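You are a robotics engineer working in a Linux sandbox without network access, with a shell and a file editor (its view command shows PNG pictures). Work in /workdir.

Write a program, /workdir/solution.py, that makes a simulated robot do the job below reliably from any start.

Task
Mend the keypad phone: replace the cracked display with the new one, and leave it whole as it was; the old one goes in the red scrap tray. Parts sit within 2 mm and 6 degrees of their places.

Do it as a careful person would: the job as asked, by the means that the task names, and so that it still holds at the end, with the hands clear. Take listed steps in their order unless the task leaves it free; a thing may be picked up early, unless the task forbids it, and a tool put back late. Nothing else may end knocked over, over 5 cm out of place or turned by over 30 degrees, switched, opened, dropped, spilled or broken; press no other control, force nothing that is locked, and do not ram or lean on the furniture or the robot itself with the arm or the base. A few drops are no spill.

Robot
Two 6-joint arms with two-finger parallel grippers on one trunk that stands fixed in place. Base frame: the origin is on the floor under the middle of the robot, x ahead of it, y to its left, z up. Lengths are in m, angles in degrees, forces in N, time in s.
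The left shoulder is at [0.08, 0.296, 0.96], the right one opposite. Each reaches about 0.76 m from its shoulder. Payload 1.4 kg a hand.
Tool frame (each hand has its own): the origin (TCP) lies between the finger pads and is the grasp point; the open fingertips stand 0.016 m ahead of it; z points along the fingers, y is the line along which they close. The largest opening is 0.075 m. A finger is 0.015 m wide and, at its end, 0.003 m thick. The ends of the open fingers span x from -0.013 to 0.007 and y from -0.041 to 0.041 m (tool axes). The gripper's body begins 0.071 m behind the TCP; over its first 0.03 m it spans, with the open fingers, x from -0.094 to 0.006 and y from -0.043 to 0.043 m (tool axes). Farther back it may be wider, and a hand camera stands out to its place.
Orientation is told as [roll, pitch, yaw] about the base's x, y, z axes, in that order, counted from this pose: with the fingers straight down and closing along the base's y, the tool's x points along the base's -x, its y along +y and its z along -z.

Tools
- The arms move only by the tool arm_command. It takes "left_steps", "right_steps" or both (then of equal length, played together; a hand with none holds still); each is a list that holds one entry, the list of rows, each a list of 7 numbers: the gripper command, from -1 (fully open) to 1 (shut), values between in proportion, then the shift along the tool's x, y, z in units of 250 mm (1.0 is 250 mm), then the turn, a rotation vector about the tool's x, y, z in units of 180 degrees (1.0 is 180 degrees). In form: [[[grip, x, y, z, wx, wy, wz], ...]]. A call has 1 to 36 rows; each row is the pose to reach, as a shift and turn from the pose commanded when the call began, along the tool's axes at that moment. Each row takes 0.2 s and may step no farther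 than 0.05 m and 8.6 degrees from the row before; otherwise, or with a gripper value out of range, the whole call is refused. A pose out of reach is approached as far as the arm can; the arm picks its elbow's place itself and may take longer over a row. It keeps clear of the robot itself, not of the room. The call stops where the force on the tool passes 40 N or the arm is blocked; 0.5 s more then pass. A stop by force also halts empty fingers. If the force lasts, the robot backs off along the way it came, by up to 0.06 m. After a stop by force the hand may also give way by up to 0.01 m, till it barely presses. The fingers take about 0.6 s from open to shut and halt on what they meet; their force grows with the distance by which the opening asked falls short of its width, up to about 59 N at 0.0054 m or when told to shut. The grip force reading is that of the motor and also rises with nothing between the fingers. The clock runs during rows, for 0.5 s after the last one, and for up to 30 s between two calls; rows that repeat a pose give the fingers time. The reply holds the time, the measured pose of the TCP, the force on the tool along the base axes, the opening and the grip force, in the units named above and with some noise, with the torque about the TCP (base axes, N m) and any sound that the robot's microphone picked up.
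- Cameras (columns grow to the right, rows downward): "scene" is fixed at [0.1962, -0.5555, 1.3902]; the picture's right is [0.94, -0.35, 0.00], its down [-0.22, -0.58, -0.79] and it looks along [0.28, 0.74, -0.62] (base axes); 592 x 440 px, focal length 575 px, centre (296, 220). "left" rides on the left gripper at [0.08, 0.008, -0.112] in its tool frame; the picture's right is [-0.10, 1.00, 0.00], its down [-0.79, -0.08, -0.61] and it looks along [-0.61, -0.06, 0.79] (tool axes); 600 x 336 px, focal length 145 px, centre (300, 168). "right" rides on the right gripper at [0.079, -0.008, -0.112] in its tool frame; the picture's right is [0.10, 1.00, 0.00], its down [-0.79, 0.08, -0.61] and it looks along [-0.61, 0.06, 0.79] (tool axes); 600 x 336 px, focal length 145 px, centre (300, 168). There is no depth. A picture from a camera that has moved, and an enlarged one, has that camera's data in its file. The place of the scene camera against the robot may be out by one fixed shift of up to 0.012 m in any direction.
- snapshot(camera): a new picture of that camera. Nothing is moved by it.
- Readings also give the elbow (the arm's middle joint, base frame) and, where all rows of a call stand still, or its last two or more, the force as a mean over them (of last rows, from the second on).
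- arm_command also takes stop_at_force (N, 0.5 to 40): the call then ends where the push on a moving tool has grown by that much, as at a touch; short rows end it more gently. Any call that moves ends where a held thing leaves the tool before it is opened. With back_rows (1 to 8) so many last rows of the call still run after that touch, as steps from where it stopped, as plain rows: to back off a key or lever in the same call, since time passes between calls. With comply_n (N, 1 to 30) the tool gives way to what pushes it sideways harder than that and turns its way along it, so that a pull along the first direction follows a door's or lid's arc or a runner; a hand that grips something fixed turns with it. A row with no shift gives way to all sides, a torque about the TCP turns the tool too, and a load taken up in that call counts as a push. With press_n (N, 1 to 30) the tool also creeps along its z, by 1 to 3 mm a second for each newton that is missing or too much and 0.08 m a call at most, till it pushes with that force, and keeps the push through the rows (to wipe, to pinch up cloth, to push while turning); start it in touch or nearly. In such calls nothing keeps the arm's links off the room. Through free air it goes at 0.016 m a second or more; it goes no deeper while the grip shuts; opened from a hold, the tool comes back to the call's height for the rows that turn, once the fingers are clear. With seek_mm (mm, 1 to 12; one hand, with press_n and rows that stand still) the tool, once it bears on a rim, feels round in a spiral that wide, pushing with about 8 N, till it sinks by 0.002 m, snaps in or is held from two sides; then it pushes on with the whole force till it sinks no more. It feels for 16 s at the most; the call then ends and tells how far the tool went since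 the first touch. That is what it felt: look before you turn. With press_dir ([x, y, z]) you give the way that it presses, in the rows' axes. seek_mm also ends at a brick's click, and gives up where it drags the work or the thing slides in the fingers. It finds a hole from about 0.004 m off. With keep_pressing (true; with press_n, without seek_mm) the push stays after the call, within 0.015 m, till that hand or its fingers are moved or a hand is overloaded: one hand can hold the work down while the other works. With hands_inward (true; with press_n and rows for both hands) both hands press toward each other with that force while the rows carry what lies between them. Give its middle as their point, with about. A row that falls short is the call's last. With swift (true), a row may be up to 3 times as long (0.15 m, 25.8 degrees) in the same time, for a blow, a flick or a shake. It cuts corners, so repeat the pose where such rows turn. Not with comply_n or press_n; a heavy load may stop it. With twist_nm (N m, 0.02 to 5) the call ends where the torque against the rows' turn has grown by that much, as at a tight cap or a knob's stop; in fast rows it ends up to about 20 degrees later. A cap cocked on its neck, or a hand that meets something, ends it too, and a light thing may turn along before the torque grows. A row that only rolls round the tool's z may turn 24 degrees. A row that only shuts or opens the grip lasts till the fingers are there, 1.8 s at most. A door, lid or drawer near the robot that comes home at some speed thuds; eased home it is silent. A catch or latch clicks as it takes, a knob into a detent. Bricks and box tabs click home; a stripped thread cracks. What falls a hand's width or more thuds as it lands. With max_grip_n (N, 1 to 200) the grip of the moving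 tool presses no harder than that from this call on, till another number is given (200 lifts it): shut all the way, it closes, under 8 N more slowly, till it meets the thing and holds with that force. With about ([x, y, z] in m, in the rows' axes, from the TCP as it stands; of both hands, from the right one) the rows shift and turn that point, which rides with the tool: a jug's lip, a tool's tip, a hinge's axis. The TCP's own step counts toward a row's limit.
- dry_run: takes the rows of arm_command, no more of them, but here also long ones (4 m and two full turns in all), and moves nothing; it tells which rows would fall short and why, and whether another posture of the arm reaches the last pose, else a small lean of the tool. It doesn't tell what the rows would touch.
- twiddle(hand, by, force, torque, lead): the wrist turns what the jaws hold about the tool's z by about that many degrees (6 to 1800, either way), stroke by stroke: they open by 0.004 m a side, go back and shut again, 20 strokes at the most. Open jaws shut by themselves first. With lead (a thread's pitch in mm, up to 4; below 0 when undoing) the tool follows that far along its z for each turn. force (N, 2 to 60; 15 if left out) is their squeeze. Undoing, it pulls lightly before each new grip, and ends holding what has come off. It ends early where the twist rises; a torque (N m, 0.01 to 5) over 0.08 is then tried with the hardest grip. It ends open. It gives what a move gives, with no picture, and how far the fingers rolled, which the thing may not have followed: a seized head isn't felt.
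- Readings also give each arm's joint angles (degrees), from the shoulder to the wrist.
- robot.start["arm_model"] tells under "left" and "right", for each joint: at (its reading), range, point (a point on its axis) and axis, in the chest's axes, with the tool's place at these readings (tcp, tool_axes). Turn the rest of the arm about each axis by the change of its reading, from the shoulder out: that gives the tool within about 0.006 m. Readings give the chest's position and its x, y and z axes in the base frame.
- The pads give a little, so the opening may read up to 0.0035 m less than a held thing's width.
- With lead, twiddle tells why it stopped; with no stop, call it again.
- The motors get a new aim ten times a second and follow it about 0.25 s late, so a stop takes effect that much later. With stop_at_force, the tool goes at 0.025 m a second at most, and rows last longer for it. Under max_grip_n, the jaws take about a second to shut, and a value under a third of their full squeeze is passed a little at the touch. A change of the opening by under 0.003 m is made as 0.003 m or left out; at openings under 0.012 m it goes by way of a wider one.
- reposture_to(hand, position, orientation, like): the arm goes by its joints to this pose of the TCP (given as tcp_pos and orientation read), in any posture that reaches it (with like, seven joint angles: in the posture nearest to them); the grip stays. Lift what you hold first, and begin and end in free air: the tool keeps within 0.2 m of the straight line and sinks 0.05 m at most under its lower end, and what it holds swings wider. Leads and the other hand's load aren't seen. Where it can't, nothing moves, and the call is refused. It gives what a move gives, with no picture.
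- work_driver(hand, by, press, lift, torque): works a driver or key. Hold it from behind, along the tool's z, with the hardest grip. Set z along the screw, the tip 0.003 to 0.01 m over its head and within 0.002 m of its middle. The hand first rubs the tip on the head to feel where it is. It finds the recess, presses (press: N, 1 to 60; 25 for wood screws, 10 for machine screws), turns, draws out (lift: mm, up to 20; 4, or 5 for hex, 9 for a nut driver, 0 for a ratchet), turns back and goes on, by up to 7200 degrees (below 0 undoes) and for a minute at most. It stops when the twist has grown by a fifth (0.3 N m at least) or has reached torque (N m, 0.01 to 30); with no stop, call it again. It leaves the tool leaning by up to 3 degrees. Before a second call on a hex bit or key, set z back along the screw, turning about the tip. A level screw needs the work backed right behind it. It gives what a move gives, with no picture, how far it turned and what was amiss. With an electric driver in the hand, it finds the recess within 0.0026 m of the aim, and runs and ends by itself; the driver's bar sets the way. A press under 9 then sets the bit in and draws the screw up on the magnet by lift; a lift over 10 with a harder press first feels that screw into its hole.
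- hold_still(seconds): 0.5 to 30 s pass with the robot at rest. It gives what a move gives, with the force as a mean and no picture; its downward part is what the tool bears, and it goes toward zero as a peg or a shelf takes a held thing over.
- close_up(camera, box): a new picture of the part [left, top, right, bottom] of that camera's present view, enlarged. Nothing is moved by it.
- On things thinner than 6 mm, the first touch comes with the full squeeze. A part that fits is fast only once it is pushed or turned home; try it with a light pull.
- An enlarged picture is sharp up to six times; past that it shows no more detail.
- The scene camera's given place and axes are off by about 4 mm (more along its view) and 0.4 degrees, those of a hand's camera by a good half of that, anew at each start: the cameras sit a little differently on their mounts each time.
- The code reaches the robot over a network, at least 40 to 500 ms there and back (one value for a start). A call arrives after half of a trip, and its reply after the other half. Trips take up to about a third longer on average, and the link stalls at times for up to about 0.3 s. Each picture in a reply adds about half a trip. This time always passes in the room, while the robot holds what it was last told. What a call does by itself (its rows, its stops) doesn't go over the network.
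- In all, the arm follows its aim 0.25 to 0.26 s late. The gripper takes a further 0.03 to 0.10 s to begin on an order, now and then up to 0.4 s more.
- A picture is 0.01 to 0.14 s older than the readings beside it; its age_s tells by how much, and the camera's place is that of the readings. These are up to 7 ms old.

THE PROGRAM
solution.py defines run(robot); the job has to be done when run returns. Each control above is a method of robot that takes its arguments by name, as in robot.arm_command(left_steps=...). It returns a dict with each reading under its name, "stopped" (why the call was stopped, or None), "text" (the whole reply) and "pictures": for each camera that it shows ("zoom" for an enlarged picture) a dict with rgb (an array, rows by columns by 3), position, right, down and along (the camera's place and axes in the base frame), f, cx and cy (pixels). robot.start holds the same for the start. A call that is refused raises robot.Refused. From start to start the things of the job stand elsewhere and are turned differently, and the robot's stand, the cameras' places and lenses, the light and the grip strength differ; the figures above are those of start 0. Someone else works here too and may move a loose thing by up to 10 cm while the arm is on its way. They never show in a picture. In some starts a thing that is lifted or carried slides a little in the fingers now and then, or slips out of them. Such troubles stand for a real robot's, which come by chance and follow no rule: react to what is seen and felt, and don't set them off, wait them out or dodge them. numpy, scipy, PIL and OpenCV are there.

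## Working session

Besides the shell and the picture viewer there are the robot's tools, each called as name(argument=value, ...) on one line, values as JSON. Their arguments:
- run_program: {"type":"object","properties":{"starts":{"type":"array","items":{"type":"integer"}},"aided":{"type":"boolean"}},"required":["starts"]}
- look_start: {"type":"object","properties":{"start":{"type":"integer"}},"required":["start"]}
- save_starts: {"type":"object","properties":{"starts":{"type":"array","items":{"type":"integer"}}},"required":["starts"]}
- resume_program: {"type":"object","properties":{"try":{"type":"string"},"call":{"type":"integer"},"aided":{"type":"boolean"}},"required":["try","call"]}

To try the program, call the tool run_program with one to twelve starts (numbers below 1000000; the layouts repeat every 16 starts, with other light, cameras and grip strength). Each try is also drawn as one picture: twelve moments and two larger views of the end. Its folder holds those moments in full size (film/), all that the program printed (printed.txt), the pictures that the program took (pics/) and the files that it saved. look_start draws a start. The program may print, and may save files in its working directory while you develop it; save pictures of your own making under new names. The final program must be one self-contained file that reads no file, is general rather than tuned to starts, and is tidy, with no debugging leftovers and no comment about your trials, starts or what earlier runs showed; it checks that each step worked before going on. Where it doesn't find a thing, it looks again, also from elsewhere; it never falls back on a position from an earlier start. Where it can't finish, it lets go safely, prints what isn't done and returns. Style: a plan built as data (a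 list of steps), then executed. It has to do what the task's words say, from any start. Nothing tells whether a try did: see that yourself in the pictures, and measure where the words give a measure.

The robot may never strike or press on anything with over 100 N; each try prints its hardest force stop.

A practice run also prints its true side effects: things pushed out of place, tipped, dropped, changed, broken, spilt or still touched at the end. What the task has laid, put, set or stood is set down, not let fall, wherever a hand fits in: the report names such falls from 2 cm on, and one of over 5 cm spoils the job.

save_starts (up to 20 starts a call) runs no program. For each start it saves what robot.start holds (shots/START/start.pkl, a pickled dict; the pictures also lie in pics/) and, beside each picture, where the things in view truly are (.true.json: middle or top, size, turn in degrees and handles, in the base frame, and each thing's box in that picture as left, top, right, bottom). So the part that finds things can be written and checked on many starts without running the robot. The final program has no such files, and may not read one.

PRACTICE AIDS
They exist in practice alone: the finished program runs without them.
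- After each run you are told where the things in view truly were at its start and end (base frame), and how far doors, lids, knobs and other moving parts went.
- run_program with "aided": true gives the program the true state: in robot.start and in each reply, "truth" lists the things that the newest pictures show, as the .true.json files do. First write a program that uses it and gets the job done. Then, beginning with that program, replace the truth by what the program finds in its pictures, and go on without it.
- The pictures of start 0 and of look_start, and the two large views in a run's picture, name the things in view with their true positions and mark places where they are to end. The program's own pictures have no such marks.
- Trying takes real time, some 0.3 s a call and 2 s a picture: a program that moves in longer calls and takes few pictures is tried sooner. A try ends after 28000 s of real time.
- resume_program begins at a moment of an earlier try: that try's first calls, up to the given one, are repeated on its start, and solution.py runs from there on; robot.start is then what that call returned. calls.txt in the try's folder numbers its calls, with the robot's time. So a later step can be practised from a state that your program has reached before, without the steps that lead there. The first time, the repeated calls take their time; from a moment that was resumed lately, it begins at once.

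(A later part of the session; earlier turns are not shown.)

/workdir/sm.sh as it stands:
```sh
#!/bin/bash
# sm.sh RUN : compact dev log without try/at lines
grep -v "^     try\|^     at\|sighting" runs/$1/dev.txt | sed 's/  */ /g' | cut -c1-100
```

run_program(starts=[105,106,107,110,112,113,114,115,116,117,124,127])

```text
start 105: the program ran to its end; ended at 621 s after 402 calls; force stops 0; side effects: none; picture: runs/048_start105/film.png
truly, at the start (base frame, m): new display middle [0.38, 0.249, 0.755], turned -54.0 degrees; keypad middle [0.4, 0.01, 0.775], turned -90.0 degrees; keypad phone body middle [0.4, 0.035, 0.766], turned -90.0 degrees; blue front cover middle [0.4, 0.035, 0.774], turned -90.0 degrees; yellow guard middle [0.4, 0.088, 0.773], turned -90.0 degrees; yellow guard middle [0.4, -0.018, 0.773], turned -90.0 degrees; cracked display middle [0.4, 0.059, 0.771], turned -90.0 degrees; red scrap tray inside top [0.42, -0.265, 0.744], turned -90.0 degrees; display rest board middle [0.38, 0.249, 0.746], turned -58.0 degrees; red scrap tray middle [0.42, -0.265, 0.751], turned -90.0 degrees; phone repair leaflet middle [0.578, 0.035, 0.873], turned -86.0 degrees
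truly, at the end (base frame, m): new display middle [0.4, 0.059, 0.771], turned -90.0 degrees; keypad middle [0.4, 0.01, 0.775], turned -90.0 degrees; keypad phone body middle [0.4, 0.035, 0.766], turned -90.0 degrees; steel retainer middle [0.4, 0.054, 0.772], turned -90.0 degrees; blue front cover middle [0.4, 0.035, 0.774], turned -90.0 degrees; yellow guard middle [0.4, 0.088, 0.773], turned -90.0 degrees; yellow guard middle [0.4, -0.018, 0.773], turned -90.0 degrees; cracked display middle [0.42, -0.266, 0.746], turned -90.0 degrees; red scrap tray inside top [0.42, -0.265, 0.744], turned -90.0 degrees; display rest board middle [0.38, 0.249, 0.746], turned -58.0 degrees; red scrap tray middle [0.42, -0.265, 0.751], turned -90.0 degrees; aluminium plunger middle [0.296, -0.591, 0.781], turned -90.0 degrees; aluminium plunger middle [0.352, -0.591, 0.781], turned -90.0 degrees; green cartridge middle [0.408, -0.591, 0.789], turned -90.0 degrees; aluminium plunger middle [0.296, -0.643, 0.781], turned -90.0 degrees; blue cartridge middle [0.464, -0.591, 0.789], turned -90.0 degrees
finish 400 614.4 54

start 106: the program ran to its end; ended at 689 s after 469 calls; force stops 0; side effects: none; picture: runs/048_start106/film.png
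truly, at the start (base frame, m): new display middle [0.388, 0.253, 0.755], turned -94.0 degrees; keypad middle [0.5, 0.11, 0.775], turned -90.0 degrees; keypad phone body middle [0.5, 0.135, 0.766], turned -90.0 degrees; blue front cover middle [0.5, 0.135, 0.774], turned -90.0 degrees; yellow guard middle [0.5, 0.188, 0.773], turned -90.0 degrees; yellow guard middle [0.5, 0.082, 0.773], turned -90.0 degrees; cracked display middle [0.5, 0.159, 0.771], turned -90.0 degrees; red scrap tray inside top [0.52, -0.165, 0.744], turned -90.0 degrees; display rest board middle [0.388, 0.253, 0.746], turned -98.0 degrees; red scrap tray middle [0.52, -0.165, 0.751], turned -90.0 degrees; phone repair leaflet middle [0.668, 0.198, 0.873], turned -90.0 degrees
truly, at the end (base frame, m): new display middle [0.5, 0.159, 0.771], turned -90.0 degrees; keypad middle [0.5, 0.11, 0.775], turned -90.0 degrees; keypad phone body middle [0.5, 0.135, 0.766], turned -90.0 degrees; steel retainer middle [0.5, 0.155, 0.772], turned -90.0 degrees; blue front cover middle [0.5, 0.135, 0.774], turned -90.0 degrees; yellow guard middle [0.5, 0.188, 0.773], turned -90.0 degrees; yellow guard middle [0.5, 0.082, 0.773], turned -90.0 degrees; cracked display middle [0.519, -0.164, 0.746], turned -90.0 degrees; red scrap tray inside top [0.52, -0.165, 0.744], turned -90.0 degrees; aluminium plunger middle [0.396, -0.491, 0.781], turned -90.0 degrees; display rest board middle [0.388, 0.253, 0.746], turned -98.0 degrees; aluminium plunger middle [0.396, -0.543, 0.781], turned -90.0 degrees; aluminium plunger middle [0.452, -0.491, 0.781], turned -90.0 degrees; aluminium plunger middle [0.452, -0.543, 0.781], turned -90.0 degrees; green cartridge middle [0.508, -0.491, 0.789], turned -90.0 degrees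; cartridge board middle [0.48, -0.515, 0.749], turned -90.0 degrees
TROUBLE 119 the fingers missed the keypad
TROUBLE 193 the fingers missed the cracked display
finish 467 681.2 70

start 107: the program ran to its end; ended at 1011 s after 578 calls; force stops 0; side effects: none; picture: runs/048_start107/film.png
truly, at the start (base frame, m): new display middle [0.344, 0.187, 0.755], turned -89.0 degrees; keypad middle [0.45, 0.01, 0.775], turned -90.0 degrees; keypad phone body middle [0.45, 0.035, 0.766], turned -90.0 degrees; blue front cover middle [0.45, 0.035, 0.774], turned -90.0 degrees; yellow guard middle [0.45, 0.088, 0.773], turned -90.0 degrees; yellow guard middle [0.45, -0.018, 0.773], turned -90.0 degrees; cracked display middle [0.45, 0.059, 0.771], turned -90.0 degrees; red scrap tray inside top [0.47, -0.265, 0.744], turned -90.0 degrees; display rest board middle [0.344, 0.187, 0.746], turned -93.0 degrees; red scrap tray middle [0.47, -0.265, 0.751], turned -90.0 degrees; phone repair leaflet middle [0.628, 0.09, 0.873], turned -84.0 degrees
truly, at the end (base frame, m): new display middle [0.45, 0.059, 0.771], turned -90.0 degrees; keypad middle [0.45, 0.01, 0.775], turned -90.0 degrees; keypad phone body middle [0.45, 0.035, 0.766], turned -90.0 degrees; steel retainer middle [0.45, 0.054, 0.772], turned -90.0 degrees; blue front cover middle [0.45, 0.035, 0.774], turned -90.0 degrees; yellow guard middle [0.45, 0.088, 0.773], turned -90.0 degrees; yellow guard middle [0.45, -0.018, 0.773], turned -91.0 degrees; cracked display middle [0.469, -0.266, 0.746], turned -90.0 degrees; red scrap tray inside top [0.47, -0.265, 0.744], turned -90.0 degrees; display rest board middle [0.344, 0.187, 0.746], turned -93.0 degrees; red scrap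 tray middle [0.47, -0.265, 0.751], turned -90.0 degrees; aluminium plunger middle [0.346, -0.591, 0.781], turned -90.0 degrees; aluminium plunger middle [0.402, -0.591, 0.781], turned -90.0 degrees; green cartridge middle [0.458, -0.591, 0.789], turned -90.0 degrees; aluminium plunger middle [0.346, -0.643, 0.781], turned -90.0 degrees; aluminium plunger middle [0.402, -0.643, 0.781], turned -90.0 degrees
TROUBLE 191 the fingers missed the cracked display
TROUBLE 224 the fingers missed the cracked display
TROUBLE 252 the fingers missed the cracked display
TROUBLE 380 the keypad was not where it had been
finish 576 1003.8 76

start 110: the program ran to its end; ended at 749 s after 557 calls; force stops 0; side effects: none; picture: runs/048_start110/film.png
truly, at the start (base frame, m): new display middle [0.308, 0.246, 0.755], turned -105.0 degrees; keypad middle [0.4, 0.06, 0.775], turned -90.0 degrees; keypad phone body middle [0.4, 0.085, 0.766], turned -90.0 degrees; steel retainer middle [0.4, 0.105, 0.772], turned -90.0 degrees; blue front cover middle [0.4, 0.085, 0.774], turned -90.0 degrees; yellow guard middle [0.4, 0.138, 0.773], turned -90.0 degrees; yellow guard middle [0.4, 0.032, 0.773], turned -90.0 degrees; cracked display middle [0.4, 0.109, 0.771], turned -90.0 degrees; red scrap tray inside top [0.42, -0.215, 0.744], turned -90.0 degrees; display rest board middle [0.308, 0.246, 0.746], turned -109.0 degrees; phone repair leaflet middle [0.575, 0.095, 0.873], turned -84.0 degrees; red scrap tray middle [0.42, -0.215, 0.751], turned -90.0 degrees
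truly, at the end (base frame, m): new display middle [0.4, 0.109, 0.771], turned -90.0 degrees; keypad middle [0.4, 0.06, 0.775], turned -90.0 degrees; keypad phone body middle [0.4, 0.085, 0.766], turned -90.0 degrees; steel retainer middle [0.4, 0.105, 0.772], turned -90.0 degrees; blue front cover middle [0.4, 0.085, 0.774], turned -90.0 degrees; yellow guard middle [0.4, 0.138, 0.773], turned -90.0 degrees; yellow guard middle [0.4, 0.032, 0.773], turned -90.0 degrees; cracked display middle [0.422, -0.216, 0.746], turned -90.0 degrees; red scrap tray inside top [0.42, -0.215, 0.744], turned -90.0 degrees; display rest board middle [0.308, 0.246, 0.746], turned -109.0 degrees; aluminium plunger middle [0.296, -0.541, 0.781], turned -90.0 degrees; aluminium plunger middle [0.352, -0.541, 0.781], turned -90.0 degrees; green cartridge middle [0.408, -0.541, 0.789], turned -90.0 degrees; aluminium plunger middle [0.296, -0.593, 0.781], turned -90.0 degrees; red scrap tray middle [0.42, -0.215, 0.751], turned -90.0 degrees; aluminium plunger middle [0.352, -0.593, 0.781], turned -90.0 degrees
TROUBLE 179 the cracked display slipped out of the fingers
TROUBLE 225 the fingers missed the cracked display
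TROUBLE 379 the retainer would not go into its seat
finish 555 742.5 75

start 112: the program ran to its end; ended at 596 s after 424 calls; force stops 0; side effects: none; picture: runs/048_start112/film.png
truly, at the start (base frame, m): new display middle [0.478, 0.289, 0.755], turned -99.0 degrees; keypad middle [0.5, 0.11, 0.775], turned -90.0 degrees; keypad phone body middle [0.5, 0.135, 0.766], turned -90.0 degrees; blue front cover middle [0.5, 0.135, 0.774], turned -90.0 degrees; yellow guard middle [0.5, 0.188, 0.773], turned -90.0 degrees; yellow guard middle [0.5, 0.082, 0.773], turned -90.0 degrees; cracked display middle [0.5, 0.159, 0.771], turned -90.0 degrees; red scrap tray inside top [0.52, -0.165, 0.744], turned -90.0 degrees; red scrap tray middle [0.52, -0.165, 0.751], turned -90.0 degrees; display rest board middle [0.478, 0.289, 0.746], turned -103.0 degrees; phone repair leaflet middle [0.696, 0.065, 0.873], turned -90.0 degrees
truly, at the end (base frame, m): new display middle [0.5, 0.159, 0.771], turned -90.0 degrees; keypad middle [0.5, 0.11, 0.775], turned -90.0 degrees; keypad phone body middle [0.5, 0.135, 0.766], turned -90.0 degrees; steel retainer middle [0.5, 0.155, 0.772], turned -90.0 degrees; blue front cover middle [0.5, 0.135, 0.774], turned -90.0 degrees; yellow guard middle [0.5, 0.188, 0.773], turned -90.0 degrees; yellow guard middle [0.5, 0.082, 0.773], turned -90.0 degrees; cracked display middle [0.519, -0.166, 0.746], turned -60.0 degrees; red scrap tray inside top [0.52, -0.165, 0.744], turned -90.0 degrees; aluminium plunger middle [0.396, -0.491, 0.781], turned -90.0 degrees; aluminium plunger middle [0.396, -0.543, 0.781], turned -90.0 degrees; aluminium plunger middle [0.452, -0.491, 0.781], turned -90.0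 degrees; display rest board middle [0.478, 0.289, 0.746], turned -103.0 degrees; aluminium plunger middle [0.452, -0.543, 0.781], turned -90.0 degrees; green cartridge middle [0.508, -0.491, 0.789], turned -90.0 degrees; cartridge board middle [0.48, -0.515, 0.749], turned -90.0 degrees
finish 422 588.5 67

start 113: the program ran to its end; ended at 847 s after 464 calls; force stops 0; side effects: none; picture: runs/048_start113/film.png
truly, at the start (base frame, m): new display middle [0.291, 0.144, 0.755], turned -80.0 degrees; keypad middle [0.4, 0.06, 0.775], turned -90.0 degrees; keypad phone body middle [0.4, 0.085, 0.766], turned -90.0 degrees; steel retainer middle [0.4, 0.104, 0.772], turned -90.0 degrees; blue front cover middle [0.4, 0.085, 0.774], turned -90.0 degrees; yellow guard middle [0.4, 0.138, 0.773], turned -90.0 degrees; yellow guard middle [0.4, 0.032, 0.773], turned -90.0 degrees; cracked display middle [0.4, 0.109, 0.771], turned -90.0 degrees; red scrap tray inside top [0.42, -0.215, 0.744], turned -90.0 degrees; display rest board middle [0.291, 0.144, 0.746], turned -84.0 degrees; red scrap tray middle [0.42, -0.215, 0.751], turned -90.0 degrees; phone repair leaflet middle [0.58, 0.083, 0.873], turned -94.0 degrees
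truly, at the end (base frame, m): new display middle [0.4, 0.109, 0.771], turned -90.0 degrees; keypad middle [0.4, 0.06, 0.775], turned -90.0 degrees; keypad phone body middle [0.4, 0.085, 0.766], turned -90.0 degrees; steel retainer middle [0.4, 0.104, 0.772], turned -90.0 degrees; blue front cover middle [0.4, 0.085, 0.774], turned -90.0 degrees; yellow guard middle [0.4, 0.138, 0.773], turned -90.0 degrees; yellow guard middle [0.4, 0.032, 0.773], turned -90.0 degrees; cracked display middle [0.42, -0.216, 0.746], turned -90.0 degrees; red scrap tray inside top [0.42, -0.215, 0.744], turned -90.0 degrees; aluminium plunger middle [0.296, -0.541, 0.781], turned -90.0 degrees; aluminium plunger middle [0.352, -0.541, 0.781], turned -90.0 degrees; green cartridge middle [0.408, -0.541, 0.789], turned -90.0 degrees; display rest board middle [0.291, 0.144, 0.746], turned -84.0 degrees; red scrap tray middle [0.42, -0.215, 0.751], turned -90.0 degrees; aluminium plunger middle [0.296, -0.593, 0.781], turned -90.0 degrees; aluminium plunger middle [0.352, -0.593, 0.781], turned -90.0 degrees
finish 462 839.6 59

start 114: the program ran to its end; ended at 659 s after 424 calls; force stops 0; side effects: none; picture: runs/048_start114/film.png
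truly, at the start (base frame, m): new display middle [0.278, 0.222, 0.755], turned -68.0 degrees; keypad middle [0.4, 0.06, 0.775], turned -90.0 degrees; keypad phone body middle [0.4, 0.085, 0.766], turned -90.0 degrees; blue front cover middle [0.4, 0.085, 0.774], turned -90.0 degrees; yellow guard middle [0.4, 0.138, 0.773], turned -90.0 degrees; yellow guard middle [0.4, 0.032, 0.773], turned -90.0 degrees; cracked display middle [0.4, 0.109, 0.771], turned -90.0 degrees; red scrap tray inside top [0.42, -0.215, 0.744], turned -90.0 degrees; display rest board middle [0.278, 0.222, 0.746], turned -72.0 degrees; phone repair leaflet middle [0.578, 0.081, 0.873], turned -87.0 degrees; red scrap tray middle [0.42, -0.215, 0.751], turned -90.0 degrees
truly, at the end (base frame, m): new display middle [0.4, 0.109, 0.771], turned -90.0 degrees; keypad middle [0.4, 0.06, 0.775], turned -90.0 degrees; keypad phone body middle [0.4, 0.085, 0.766], turned -90.0 degrees; blue front cover middle [0.4, 0.085, 0.774], turned -90.0 degrees; yellow guard middle [0.4, 0.138, 0.773], turned -90.0 degrees; yellow guard middle [0.4, 0.032, 0.773], turned -90.0 degrees; cracked display middle [0.421, -0.215, 0.746], turned -90.0 degrees; red scrap tray inside top [0.42, -0.215, 0.744], turned -90.0 degrees; display rest board middle [0.278, 0.222, 0.746], turned -72.0 degrees; aluminium plunger middle [0.296, -0.541, 0.781], turned -90.0 degrees; aluminium plunger middle [0.352, -0.541, 0.781], turned -90.0 degrees; green cartridge middle [0.408, -0.541, 0.789], turned -90.0 degrees; red scrap tray middle [0.42, -0.215, 0.751], turned -90.0 degrees; aluminium plunger middle [0.296, -0.593, 0.781], turned -90.0 degrees; aluminium plunger middle [0.352, -0.593, 0.781], turned -90.0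 degrees; blue cartridge middle [0.464, -0.541, 0.789], turned -90.0 degrees
finish 422 652.0 64

start 115: the program ran to its end; ended at 566 s after 430 calls; force stops 0; side effects: none; picture: runs/048_start115/film.png
truly, at the start (base frame, m): new display middle [0.274, 0.233, 0.755], turned -69.0 degrees; keypad middle [0.4, 0.01, 0.775], turned -90.0 degrees; keypad phone body middle [0.4, 0.035, 0.766], turned -90.0 degrees; blue front cover middle [0.4, 0.035, 0.774], turned -90.0 degrees; yellow guard middle [0.4, 0.088, 0.773], turned -90.0 degrees; yellow guard middle [0.4, -0.018, 0.773], turned -90.0 degrees; cracked display middle [0.4, 0.059, 0.771], turned -90.0 degrees; red scrap tray inside top [0.42, -0.265, 0.744], turned -90.0 degrees; display rest board middle [0.274, 0.233, 0.746], turned -73.0 degrees; phone repair leaflet middle [0.557, 0.075, 0.873], turned -89.0 degrees; red scrap tray middle [0.42, -0.265, 0.751], turned -90.0 degrees
truly, at the end (base frame, m): new display middle [0.4, 0.059, 0.771], turned -90.0 degrees; keypad middle [0.4, 0.01, 0.775], turned -90.0 degrees; keypad phone body middle [0.4, 0.035, 0.766], turned -90.0 degrees; steel retainer middle [0.4, 0.055, 0.772], turned -90.0 degrees; blue front cover middle [0.4, 0.035, 0.774], turned -90.0 degrees; yellow guard middle [0.4, 0.088, 0.773], turned -90.0 degrees; yellow guard middle [0.4, -0.018, 0.773], turned -90.0 degrees; cracked display middle [0.42, -0.268, 0.746], turned -90.0 degrees; red scrap tray inside top [0.42, -0.265, 0.744], turned -90.0 degrees; display rest board middle [0.274, 0.233, 0.746], turned -73.0 degrees; red scrap tray middle [0.42, -0.265, 0.751], turned -90.0 degrees; aluminium plunger middle [0.296, -0.591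, 0.781], turned -90.0 degrees; aluminium plunger middle [0.352, -0.591, 0.781], turned -90.0 degrees; green cartridge middle [0.408, -0.591, 0.789], turned -90.0 degrees; aluminium plunger middle [0.296, -0.643, 0.781], turned -90.0 degrees; aluminium plunger middle [0.352, -0.643, 0.781], turned -90.0 degrees
finish 428 560.5 54

start 116: the program ran to its end; ended at 695 s after 491 calls; force stops 0; side effects: none; picture: runs/048_start116/film.png
truly, at the start (base frame, m): new display middle [0.509, 0.215, 0.755], turned -119.0 degrees; keypad middle [0.5, 0.01, 0.775], turned -90.0 degrees; keypad phone body middle [0.5, 0.035, 0.766], turned -90.0 degrees; steel retainer middle [0.5, 0.054, 0.772], turned -90.0 degrees; blue front cover middle [0.5, 0.035, 0.774], turned -90.0 degrees; yellow guard middle [0.5, 0.088, 0.773], turned -90.0 degrees; yellow guard middle [0.5, -0.018, 0.773], turned -90.0 degrees; cracked display middle [0.5, 0.059, 0.771], turned -90.0 degrees; red scrap tray inside top [0.52, -0.265, 0.744], turned -90.0 degrees; red scrap tray middle [0.52, -0.265, 0.751], turned -90.0 degrees; display rest board middle [0.509, 0.215, 0.746], turned -123.0 degrees; phone repair leaflet middle [0.688, 0.001, 0.873], turned -90.0 degrees
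truly, at the end (base frame, m): new display middle [0.5, 0.059, 0.771], turned -90.0 degrees; keypad middle [0.5, 0.01, 0.775], turned -90.0 degrees; keypad phone body middle [0.5, 0.035, 0.766], turned -90.0 degrees; steel retainer middle [0.5, 0.054, 0.772], turned -90.0 degrees; blue front cover middle [0.5, 0.035, 0.774], turned -90.0 degrees; yellow guard middle [0.5, 0.088, 0.773], turned -90.0 degrees; yellow guard middle [0.5, -0.018, 0.773], turned -90.0 degrees; cracked display middle [0.521, -0.265, 0.746], turned -90.0 degrees; red scrap tray inside top [0.52, -0.265, 0.744], turned -90.0 degrees; aluminium plunger middle [0.396, -0.591, 0.781], turned -90.0 degrees; red scrap tray middle [0.52, -0.265, 0.751], turned -90.0 degrees; aluminium plunger middle [0.452, -0.591, 0.781], turned -90.0 degrees; display rest board middle [0.509, 0.215, 0.746], turned -123.0 degrees; aluminium plunger middle [0.396, -0.643, 0.781], turned -90.0 degrees; green cartridge middle [0.508, -0.591, 0.789], turned -90.0 degrees; aluminium plunger middle [0.452, -0.643, 0.781], turned -90.0 degrees
finish 489 689.0 91

start 117: the program ran to its end; ended at 648 s after 419 calls; force stops 0; side effects: none; picture: runs/048_start117/film.png
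truly, at the start (base frame, m): new display middle [0.389, 0.213, 0.755], turned -91.0 degrees; keypad middle [0.45, -0.04, 0.775], turned -90.0 degrees; keypad phone body middle [0.45, -0.015, 0.766], turned -90.0 degrees; blue front cover middle [0.45, -0.015, 0.774], turned -90.0 degrees; yellow guard middle [0.45, 0.038, 0.773], turned -90.0 degrees; yellow guard middle [0.45, -0.068, 0.773], turned -90.0 degrees; cracked display middle [0.45, 0.009, 0.771], turned -90.0 degrees; red scrap tray inside top [0.47, -0.315, 0.744], turned -90.0 degrees; display rest board middle [0.389, 0.213, 0.746], turned -95.0 degrees; red scrap tray middle [0.47, -0.315, 0.751], turned -90.0 degrees; phone repair leaflet middle [0.612, -0.005, 0.873], turned -92.0 degrees
truly, at the end (base frame, m): new display middle [0.45, 0.009, 0.771], turned -90.0 degrees; keypad middle [0.45, -0.04, 0.775], turned -90.0 degrees; keypad phone body middle [0.45, -0.015, 0.766], turned -90.0 degrees; steel retainer middle [0.45, 0.004, 0.772], turned -90.0 degrees; blue front cover middle [0.45, -0.015, 0.774], turned -90.0 degrees; yellow guard middle [0.45, 0.038, 0.773], turned -90.0 degrees; yellow guard middle [0.45, -0.068, 0.773], turned -90.0 degrees; cracked display middle [0.472, -0.318, 0.746], turned -90.0 degrees; red scrap tray inside top [0.47, -0.315, 0.744], turned -90.0 degrees; display rest board middle [0.389, 0.213, 0.746], turned -95.0 degrees; red scrap tray middle [0.47, -0.315, 0.751], turned -90.0 degrees; aluminium plunger middle [0.346, -0.641, 0.781], turned -90.0 degrees; aluminium plunger middle [0.402, -0.641, 0.781], turned -90.0 degrees; green cartridge middle [0.458, -0.641, 0.789], turned -90.0 degrees; aluminium plunger middle [0.346, -0.693, 0.781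], turned -90.0 degrees; aluminium plunger middle [0.402, -0.693, 0.781], turned -90.0 degrees
TROUBLE 191 the fingers missed the cracked display
finish 417 641.9 64

start 124: the program ran to its end; ended at 475 s after 272 calls; force stops 0; side effects: none; picture: runs/048_start124/film.png
truly, at the start (base frame, m): new display middle [0.538, 0.374, 0.755], turned -86.0 degrees; keypad middle [0.55, 0.11, 0.775], turned -90.0 degrees; keypad phone body middle [0.55, 0.135, 0.766], turned -90.0 degrees; blue front cover middle [0.55, 0.135, 0.774], turned -90.0 degrees; yellow guard middle [0.55, 0.188, 0.773], turned -90.0 degrees; yellow guard middle [0.55, 0.082, 0.773], turned -90.0 degrees; cracked display middle [0.55, 0.159, 0.771], turned -90.0 degrees; red scrap tray inside top [0.57, -0.165, 0.744], turned -90.0 degrees; display rest board middle [0.538, 0.374, 0.746], turned -90.0 degrees; red scrap tray middle [0.57, -0.165, 0.751], turned -90.0 degrees; phone repair leaflet middle [0.727, 0.186, 0.873], turned -94.0 degrees
truly, at the end (base frame, m): new display middle [0.538, 0.374, 0.755], turned -86.0 degrees; keypad middle [0.44, 0.235, 0.745], turned -90.0 degrees; keypad phone body middle [0.55, 0.135, 0.766], turned -90.0 degrees; steel retainer middle [0.452, 0.34, 0.743], turned -90.0 degrees; blue front cover middle [0.449, 0.136, 0.744], turned -90.0 degrees; yellow guard middle [0.432, 0.284, 0.747], turned -90.0 degrees; yellow guard middle [0.53, 0.254, 0.747], turned -90.0 degrees; cracked display middle [0.45, 0.014, 0.742], turned 0.0 degrees; red scrap tray inside top [0.57, -0.165, 0.744], turned -90.0 degrees; aluminium plunger middle [0.446, -0.491, 0.781], turned -90.0 degrees; aluminium plunger middle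 [0.446, -0.543, 0.781], turned -90.0 degrees; aluminium plunger middle [0.502, -0.543, 0.781], turned -90.0 degrees; display rest board middle [0.538, 0.374, 0.746], turned -90.0 degrees; green cartridge middle [0.558, -0.491, 0.789], turned -90.0 degrees; cartridge board middle [0.53, -0.515, 0.749], turned -90.0 degrees; blue cartridge middle [0.614, -0.491, 0.789], turned -90.0 degrees
TROUBLE 215 the tray was not where it had been
TROUBLE 224 the tray was not where it had been
TROUBLE 233 the tray was not where it had been
TROUBLE 242 the tray was not where it had been
TROUBLE 251 the tray was not where it had been
TROUBLE 260 the tray was not where it had been
Not done: scrap cracked display; put_on new display; put_on retainer; put_on keypad; put_on cover; put_on top guard; put_on bottom guard; finish

start 127: the program ran to its end; ended at 825 s after 457 calls; force stops 0; side effects: none; picture: runs/048_start127/film.png
truly, at the start (base frame, m): new display middle [0.344, 0.105, 0.755], turned -117.0 degrees; keypad middle [0.45, -0.04, 0.775], turned -90.0 degrees; keypad phone body middle [0.45, -0.015, 0.766], turned -90.0 degrees; blue front cover middle [0.45, -0.015, 0.774], turned -90.0 degrees; yellow guard middle [0.45, 0.038, 0.773], turned -90.0 degrees; yellow guard middle [0.45, -0.068, 0.773], turned -90.0 degrees; cracked display middle [0.45, 0.009, 0.771], turned -90.0 degrees; red scrap tray inside top [0.47, -0.315, 0.744], turned -90.0 degrees; display rest board middle [0.344, 0.105, 0.746], turned -121.0 degrees; red scrap tray middle [0.47, -0.315, 0.751], turned -90.0 degrees; phone repair leaflet middle [0.635, -0.012, 0.873], turned -87.0 degrees
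truly, at the end (base frame, m): new display middle [0.45, 0.009, 0.771], turned -90.0 degrees; keypad middle [0.45, -0.04, 0.775], turned -90.0 degrees; keypad phone body middle [0.45, -0.015, 0.766], turned -90.0 degrees; steel retainer middle [0.45, 0.004, 0.772], turned -90.0 degrees; blue front cover middle [0.45, -0.015, 0.774], turned -90.0 degrees; yellow guard middle [0.45, 0.038, 0.773], turned -90.0 degrees; yellow guard middle [0.45, -0.068, 0.773], turned -90.0 degrees; cracked display middle [0.47, -0.317, 0.746], turned -90.0 degrees; red scrap tray inside top [0.47, -0.315, 0.744], turned -90.0 degrees; red scrap tray middle [0.47, -0.315, 0.751], turned -90.0 degrees; display rest board middle [0.344, 0.105, 0.746], turned -121.0 degrees; aluminium plunger middle [0.346, -0.641, 0.781], turned -90.0 degrees; aluminium plunger middle [0.402, -0.641, 0.781], turned -90.0 degrees; green cartridge middle [0.458, -0.641, 0.789], turned -90.0 degrees; aluminium plunger middle [0.346, -0.693, 0.781], turned -90.0 degrees; aluminium plunger middle [0.402, -0.693, 0.781], turned -90.0 degrees
TROUBLE 208 the fingers missed the cracked display
TROUBLE 311 the keypad was not where it had been
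finish 455 818.2 60
```

```bash
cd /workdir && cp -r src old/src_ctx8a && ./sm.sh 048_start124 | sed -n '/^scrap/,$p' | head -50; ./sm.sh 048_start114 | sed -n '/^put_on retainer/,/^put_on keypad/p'
```

```text
scrap cracked display 165 291.6 50
 carry cracked display left 0.0 -20.0 0.0 27.6
 grip 32.0 0.5 -0.2 0.3 0.0 0.0 -0.1
 pull -0.4 11 
 held wide 0.7
 held 0.2 -0.0 1.3 -0.0 0.5 0.1 0.98
 held 0.1 -0.0 -0.1 -0.1 0.3 0.1 0.99
 down 0 -0.1 -1.3 4.0 -0.0 -0.1 0.1 -2.4 1.7 8.1
 carry cracked display right 0.0 -20.0 0.0 27.0
 eye 84.7 -11.1 -114.8 -30.6 -27.7 81.1 0.98
 grip 32.0 0.7 -0.6 -1.2 -0.2 -0.4 0.2
 pull -1.5 21 
 held 0.1 -0.0 -0.2 0.2 -0.2 0.1 0.91
 not seen tray 0.94 34 -1.6 -1.8 -0.9 -0.1 -0.1 0.1
 not seen tray 0.97 29 -1.4 -2.0 -1.1 0.2 0.2 0.4
TROUBLE 215 the tray was not where it had been
scrap cracked display 215 390.7 57
 found tray 299.5 20.3 0.0 0.0 0.0 0.1 False
 not seen tray 0.98 39 -0.0 -0.9 -0.4 0.0 0.1 0.1
 not seen tray 1.0 31 0.4 -1.2 -0.7 0.2 0.2 0.0
TROUBLE 224 the tray was not where it had been
scrap cracked display 224 402.9 60
 found tray 299.7 19.9 0.0 0.0 0.0 -0.0 False
 not seen tray 0.97 36 -0.6 0.1 -0.3 0.1 0.2 0.3
 not seen tray 0.93 27 -0.1 -0.5 -0.2 0.2 0.2 0.3
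TROUBLE 233 the tray was not where it had been
scrap cracked display 233 414.6 63
 found tray 299.7 19.9 0.0 0.0 0.0 0.0 False
 not seen tray 0.95 35 -0.0 -1.7 -0.7 -0.0 -0.0 0.2
 not seen tray 0.9 27 0.3 -1.9 -0.9 0.2 0.3 0.1
TROUBLE 242 the tray was not where it had been
scrap cracked display 242 426.4 66
 found tray 299.8 19.8 0.0 0.0 0.0 0.0 False
 not seen tray 0.98 39 -0.1 -0.5 -0.4 0.0 0.0 0.1
 not seen tray 0.97 30 0.3 -1.1 -0.6 0.2 0.3 0.2
TROUBLE 251 the tray was not where it had been
scrap cracked display 251 438.1 69
 found tray 299.8 19.8 0.0 0.0 0.0 0.1 False
 not seen tray 0.95 37 -0.4 -0.2 -0.5 0.0 0.1 0.3
 not seen tray 0.97 29 0.2 -1.0 -0.5 0.3 0.3 0.6
TROUBLE 260 the tray was not where it had been
 held 0.0 0.0 -0.0 0.1 -0.0 0.1 0.93
 down 0 -1.4 0.5 -0.0 0.0 0.1 -0.2 -4.1 -2.0 5.6
Not done: scrap cracked display; put_on new display; put_on retainer; put_on keypad; put_on cover; p
put_on retainer new display 250 389.2 37
 carry retainer left 0.0 0.0 0.0 0.0
 grip 38.7 -0.3 -0.4 -1.1 -0.1 -0.1 0.2
 pull -2.1 16 
 held 0.2 0.1 -0.4 0.0 0.3 -0.2 0.92
 offered 0.1 0.3 0.7 0.2 0.3 -0.1 0.76 0.93 8.1
 press 22 22 -5.5 1.4 21.8 snap
 pressed -0.2 0.1 0.0 0.1 0.5 0.2 slip -0.0 0.0 0.2 -0.0 0.1 -0.0
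put_on keypad 279 433.5 40
```

```bash
cd /workdir && cat fits.py pc.py lg.py; python3 lg.py 048_start124 205 216
```

```text
# python3 fits.py RUN pattern [from to] : overlay of logged fits
from solution import *
from lg import *
import re
def overlay(pic,fit,tag):
    P=Picture(pic);im=pic['rgb'].copy()
    if 'points' in fit:
        for p,g in zip(P.project(apply(fit['pose'],fit['points'])),fit['good']):
            cv2.circle(im,(int(round(p[0]*16)),int(round(p[1]*16))),14,(0,255,0) if g else (255,0,255),-1,cv2.LINE_AA,4)
    cv2.putText(im,tag+f" q{fit['quality']:.2f} n{fit['count']}",(4,16),0,.55,(0,0,0),3);cv2.putText(im,tag+f" q{fit['quality']:.2f} n{fit['count']}",(4,16),0,.55,(255,255,255),1)
    return im
if __name__=='__main__':
    a,b=(int(sys.argv[3]),int(sys.argv[4])) if len(sys.argv)>4 else (0,1e9)
    N=[n for n in notes(sys.argv[1],'fit') if re.search(sys.argv[2],n[2]) and a<=n[0]<=b]
    if len(N)>12: N=[N[int(i)] for i in np.linspace(0,len(N)-1,12)]
    sheet([overlay(n[1],n[3],f'{n[0]} {n[2]}') for n in N],'m.png',3 if len(N)>4 else 2,1 if len(N)>4 else 1.5)
from lg import *
def pics(run):
    st,log=load(run)
    files=sorted((f for f in glob.glob(glob.glob('runs/'+run)[0]+'/pics/*.png') if '/000_' not in f),key=lambda f:int(f.split('/')[-1].split('_')[0]))
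    files=iter(files[len(files)-sum(n in('close_up','snapshot') for n,_,_ in log):]);k=0;out={}
    for n,kw,r in log:
        k+=n!='note'
        if n in('close_up','snapshot'): out[k]=Lazy(list(r['pictures'].values())[0],file=next(files),kw=kw)
    return out
if __name__=='__main__':
    P=pics(sys.argv[1]);ks=[k for k in map(int,sys.argv[2:]) if k in P]
    ims=[cv2.resize(P[k]['rgb'],(600,336)) for k in ks]
    for k,i in zip(ks,ims): cv2.putText(i,str(k),(4,20),0,.7,(255,255,0),2)
    sheet(ims,'m.png',3 if len(ims)>4 else 2,.8 if len(ims)>6 else 1)
import pickle,sys,glob,numpy as np,cv2
from PIL import Image
np.set_printoptions(suppress=True,linewidth=200,precision=2)
def load(run): return pickle.load(open(glob.glob('runs/'+run)[0]+'/log.pkl','rb'))
class Lazy(dict):
    def __missing__(s,k): return np.array(Image.open(s['file']).convert('RGB'))
def notes(run,kind):
    st,log=load(run);out=[];last=None;k=0
    files=sorted((f for f in glob.glob(glob.glob('runs/'+run)[0]+'/pics/*.png') if '/000_' not in f),key=lambda f:int(f.split('/')[-1].split('_')[0]))
    files=iter(files[len(files)-sum(n in('close_up','snapshot') for n,_,_ in log):])
    for n,kw,r in log:
        k+=n!='note'
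        if n in('close_up','snapshot'): last=Lazy(list(r['pictures'].values())[0],file=next(files),truth=r.get('truth'))
        if n=='note' and kw[0]==kind: out.append((k,last,*kw[1:]))
    return out
def sheet(ims,f='m.png',cols=3,s=1):
    ims=[cv2.resize(i,None,fx=s,fy=s,interpolation=cv2.INTER_AREA if s<1 else cv2.INTER_CUBIC) for i in ims]
    while len(ims)%cols: ims.append(ims[0]*0)
    Image.fromarray(np.vstack([np.hstack(ims[i:i+cols]) for i in range(0,len(ims),cols)])).save(f)
if __name__=='__main__':
    st,log=load(sys.argv[1]);a,b=int(sys.argv[2]),int(sys.argv[3]);i=0
    for n,kw,r in log:
        if n=='note': continue
        i+=1
        if a<=i<=b and 'clock' in r:
            s='left' if 'left_steps' in kw or kw.get('hand')=='left' else 'right'
            print(i,n[:4],s[0],len(kw.get(s+'_steps',[[]])[0]),*[f'{k}={v}' for k,v in kw.items() if k.endswith(('_n','mm','force'))],'|',r[s+'_tcp_pos'],r[s+'_orientation'],r[s+'_force'],r[s+'_grip_width'],r.get('heard',''),(r['stopped'] or '')[:80])
205 arm_ r 7 max_grip_n=20 | [0.4439, 0.0181, 0.759] [-0.5, -18.7, 0.2] [-2.0, -1.5, 0.6] 0.032  
206 arm_ r 2 | [0.4437, 0.0181, 0.7592] [-0.5, -18.7, 0.2] [-0.5, -2.0, 0.7] 0.032  
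207 arm_ r 2 | [0.4413, 0.0163, 0.7608] [-0.9, -18.0, 0.2] [-0.8, -0.3, -1.4] 0.032  
208 arm_ r 2 | [0.4388, 0.0137, 0.7617] [-1.4, -17.2, 0.6] [4.2, 3.5, -1.5] 0.032  
209 arm_ r 2 | [0.4381, 0.0138, 0.7655] [-1.6, -17.1, 0.6] [-2.5, -3.0, -0.5] 0.032  
210 arm_ r 5 | [0.4389, 0.013, 0.8121] [-1.8, -17.1, 0.7] [6.6, 4.8, -0.6] 0.032  
211 arm_ r 3 | [0.4453, 0.0175, 0.8092] [-0.1, -18.9, -0.3] [0.2, -0.4, -0.2] 0.032  
213 arm_ r 13 | [0.5671, -0.1746, 0.8078] [0.6, -19.2, 29.0] [-8.8, -1.2, -0.2] 0.032  
216 repo r 0 | [0.5673, -0.1748, 0.8079] [0.5, -19.1, 29.0] [-3.9, -1.0, -0.9] 0.032  
```

```bash
cd /workdir && python3 fits.py 048_start124 "tray" 1 225
```

```text
(no output)
```

View /workdir/m.png

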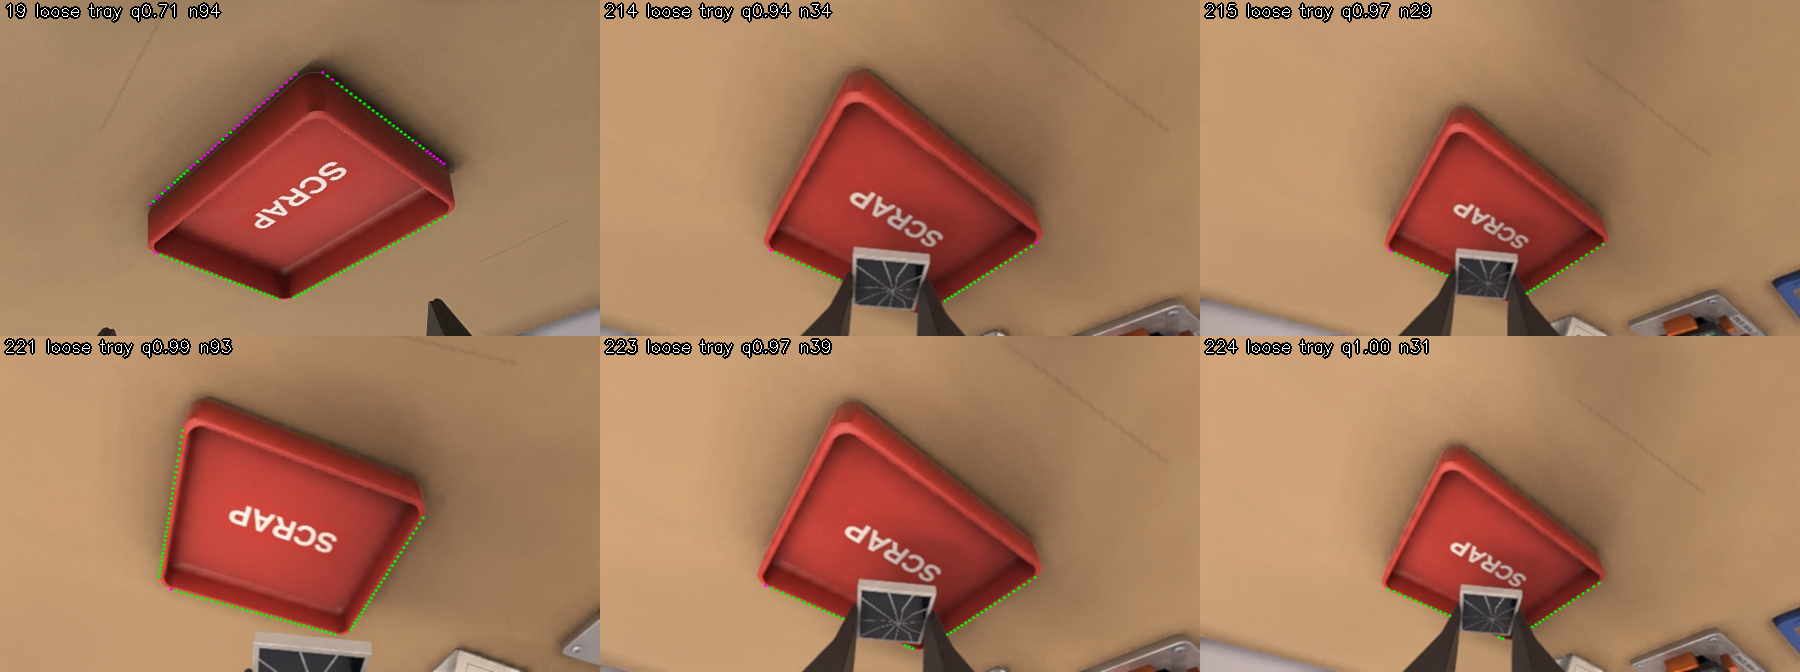

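```bash
cd /workdir && for r in 106 107 117 127; do echo "== $r"; sed -n '/^scrap/,/^put_on new/p' runs/048_start$r/dev.txt | grep -v sighting | sed 's/  */ /g' | cut -c1-90 | head -34; done
```

```text
== 106
scrap cracked display 180 268.5 39
 carry cracked display left 0.0 0.0 0.0 0.1
 try 0.6 0.3 -1.8 0.0 -0.1 -0.3
 try -0.5 -0.9 -0.2 -0.5 0.2 -0.2
 at -0.5 -0.3 -0.4 -0.4 0.2 -0.1 0.88
 grip 35.3 -0.5 0.1 -1.6 -0.3 0.1 -0.1
TROUBLE 193 the fingers missed the cracked display
scrap cracked display 193 289.8 41
 carry cracked display left 0.0 0.0 0.0 0.0
 try 1.5 0.2 1.5 -0.2 -0.1 -0.1
 try -0.4 -0.5 0.4 -0.2 -0.1 0.1
 at -0.5 0.1 0.4 -0.1 -0.1 0.1 0.86
 grip 32.1 -0.7 0.4 0.4 0.0 -0.0 0.2
 pull -1.8 21 
 held -0.4 -0.1 0.6 -0.0 0.4 -0.1 0.95
 held 0.0 0.0 0.1 -0.0 0.5 -0.0 1.0
 down 0 0.3 1.2 1.3 0.3 0.0 0.1 0.0 0.2 5.4
 carry cracked display right 0.0 0.0 0.0 3.0
 eye 81.0 -8.9 -111.9 -30.6 -27.7 81.0 0.97
 try 0.1 0.1 0.7 0.0 0.0 -0.1
 at -0.2 -0.0 0.6 0.1 -0.1 -0.1 1.0
 try -0.8 0.9 2.1 0.1 0.0 -0.1
 try -0.3 -0.1 0.4 -0.1 0.1 -0.1
 at -0.4 -0.4 0.4 -0.0 0.1 -0.1 1.0
 grip 32.1 -0.2 -0.9 -0.0 -0.1 0.1 0.0
 pull -1.3 21 
 held -0.1 -0.1 0.1 -0.0 0.0 0.2 1.0
 held -0.0 -0.0 0.1 0.0 -0.1 0.0 0.98
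 down 0 -0.9 -1.1 -0.2 -0.2 -0.1 0.2 -4.3 -0.4 5.0
put_on new display 262 385.8 47
== 107
scrap cracked display 181 321.4 34
 carry cracked display left 0.0 0.0 0.0 0.0
 try 0.7 -0.4 0.5 -0.4 0.1 -0.0
 at 0.5 -0.1 -0.1 -0.4 0.1 -0.0 0.88
 grip 35.4 -1.0 -0.7 -2.5 -0.4 0.2 0.1
TROUBLE 191 the fingers missed the cracked display
scrap cracked display 191 342.1 36
 carry cracked display left 0.0 0.0 0.0 0.0
 try -0.3 0.7 1.6 0.0 -0.0 0.2
 try 0.2 -0.2 0.7 -0.2 0.1 0.2
 at -0.4 0.3 0.5 -0.2 0.1 0.2 0.88
 try 0.6 -1.0 0.8 0.1 -0.1 0.0
 try -1.3 0.6 0.1 -0.1 0.1 0.4
 at -1.3 1.1 0.6 -0.0 0.0 0.4 0.87
 try -0.5 -1.3 -1.8 -0.2 0.2 0.1
 try -0.2 0.5 1.2 -0.0 0.0 0.2
 try 0.3 -0.4 -0.2 -0.2 0.1 0.1
 at -0.1 -0.7 -0.3 -0.3 0.2 0.1 0.87
 grip 35.4 -0.5 -0.4 -1.8 -0.1 0.3 -0.0
TROUBLE 224 the fingers missed the cracked display
scrap cracked display 224 397.1 38
 carry cracked display left 0.0 0.0 0.0 0.0
 try 0.4 1.1 2.4 0.4 -0.0 0.0
 try -0.1 0.5 -1.3 0.1 0.1 0.1
 try 1.4 1.3 6.1 0.8 -0.4 -0.0
 try -0.1 -0.4 -1.2 0.1 0.1 -0.0
 try -0.8 -1.4 -1.5 -0.1 0.2 -0.0
 try -0.0 0.9 1.7 0.1 0.0 0.1
 try 0.2 -0.4 -1.9 0.1 0.0 -0.2
 grip 35.4 0.3 -0.3 -1.8 0.1 -0.0 -0.2
TROUBLE 252 the fingers missed the cracked display
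scrap cracked display 252 446.7 40
 carry cracked display left 0.0 0.0 0.0 0.0
 try -0.4 0.7 1.3 0.3 0.1 0.1
== 117
scrap cracked display 169 255.4 36
 carry cracked display right 7.9 -0.0 179.8 12.7
 try 0.3 0.9 1.3 -0.0 0.2 0.0
 try 1.0 -0.9 -1.7 -0.2 -0.0 0.0
 try 0.3 -0.4 -4.0 -0.1 0.0 0.1
 try -1.2 1.6 6.1 0.2 0.3 0.1
 try 0.0 -0.2 0.5 0.0 0.0 -0.0
 at 0.3 0.0 0.2 0.0 -0.0 -0.0 0.9
 grip 35.2 0.8 -0.0 -1.7 0.1 -0.2 0.0
TROUBLE 191 the fingers missed the cracked display
scrap cracked display 191 292.1 38
 carry cracked display right 7.9 -0.0 179.8 12.7
 try 1.5 -0.7 -2.0 0.0 -0.3 0.0
 try 0.2 0.2 0.6 0.2 -0.1 0.0
 at 0.3 0.2 0.3 0.2 -0.1 -0.0 0.92
 grip 32.1 -0.7 0.2 0.9 0.1 0.2 -0.0
 pull -1.2 16 
 held -0.3 -0.0 0.7 -0.0 -0.5 0.0 0.92
 held 0.0 0.0 0.1 -0.0 -0.4 0.0 0.95
 down 0 1.0 0.9 -1.0 0.2 -0.2 -0.0 0.2 0.9 5.4
put_on new display 221 335.3 42
== 127
scrap cracked display 177 305.7 26
 carry cracked display right 15.7 -0.0 179.3 18.5
 try 0.2 1.3 1.9 0.0 0.0 -0.1
 try -0.3 0.7 3.4 0.3 0.3 -0.2
 try -0.6 -1.1 -1.8 -0.1 0.1 0.0
 try -0.1 -0.6 1.5 -0.0 0.0 0.1
 try 1.3 -1.1 -1.3 -0.4 -0.3 0.0
 try 0.6 -1.3 -1.7 -0.3 -0.3 0.0
 try -0.1 0.3 1.1 -0.2 -0.2 0.0
 grip 32.0 -0.3 0.4 1.2 -0.2 -0.1 0.0
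TROUBLE 208 the fingers missed the cracked display
scrap cracked display 208 368.1 29
 carry cracked display right 15.7 -0.0 179.3 15.6
 try 0.4 -0.7 1.4 -0.1 -0.1 0.0
 try 0.1 0.3 0.7 -0.1 -0.2 -0.1
 at 0.4 -0.1 0.4 -0.2 -0.3 -0.1 0.9
 grip 32.2 0.9 0.3 0.6 -0.2 -0.3 -0.1
 pull -1.8 21 
 held 1.0 0.0 1.3 -0.1 2.5 -0.1 0.83
 held 0.1 -0.0 -0.5 -0.3 -2.1 -0.0 0.93
 down 0 0.7 -0.2 -0.5 -0.1 -0.1 -0.1 -0.9 -0.2 6.9
put_on new display 241 423.4 32
```

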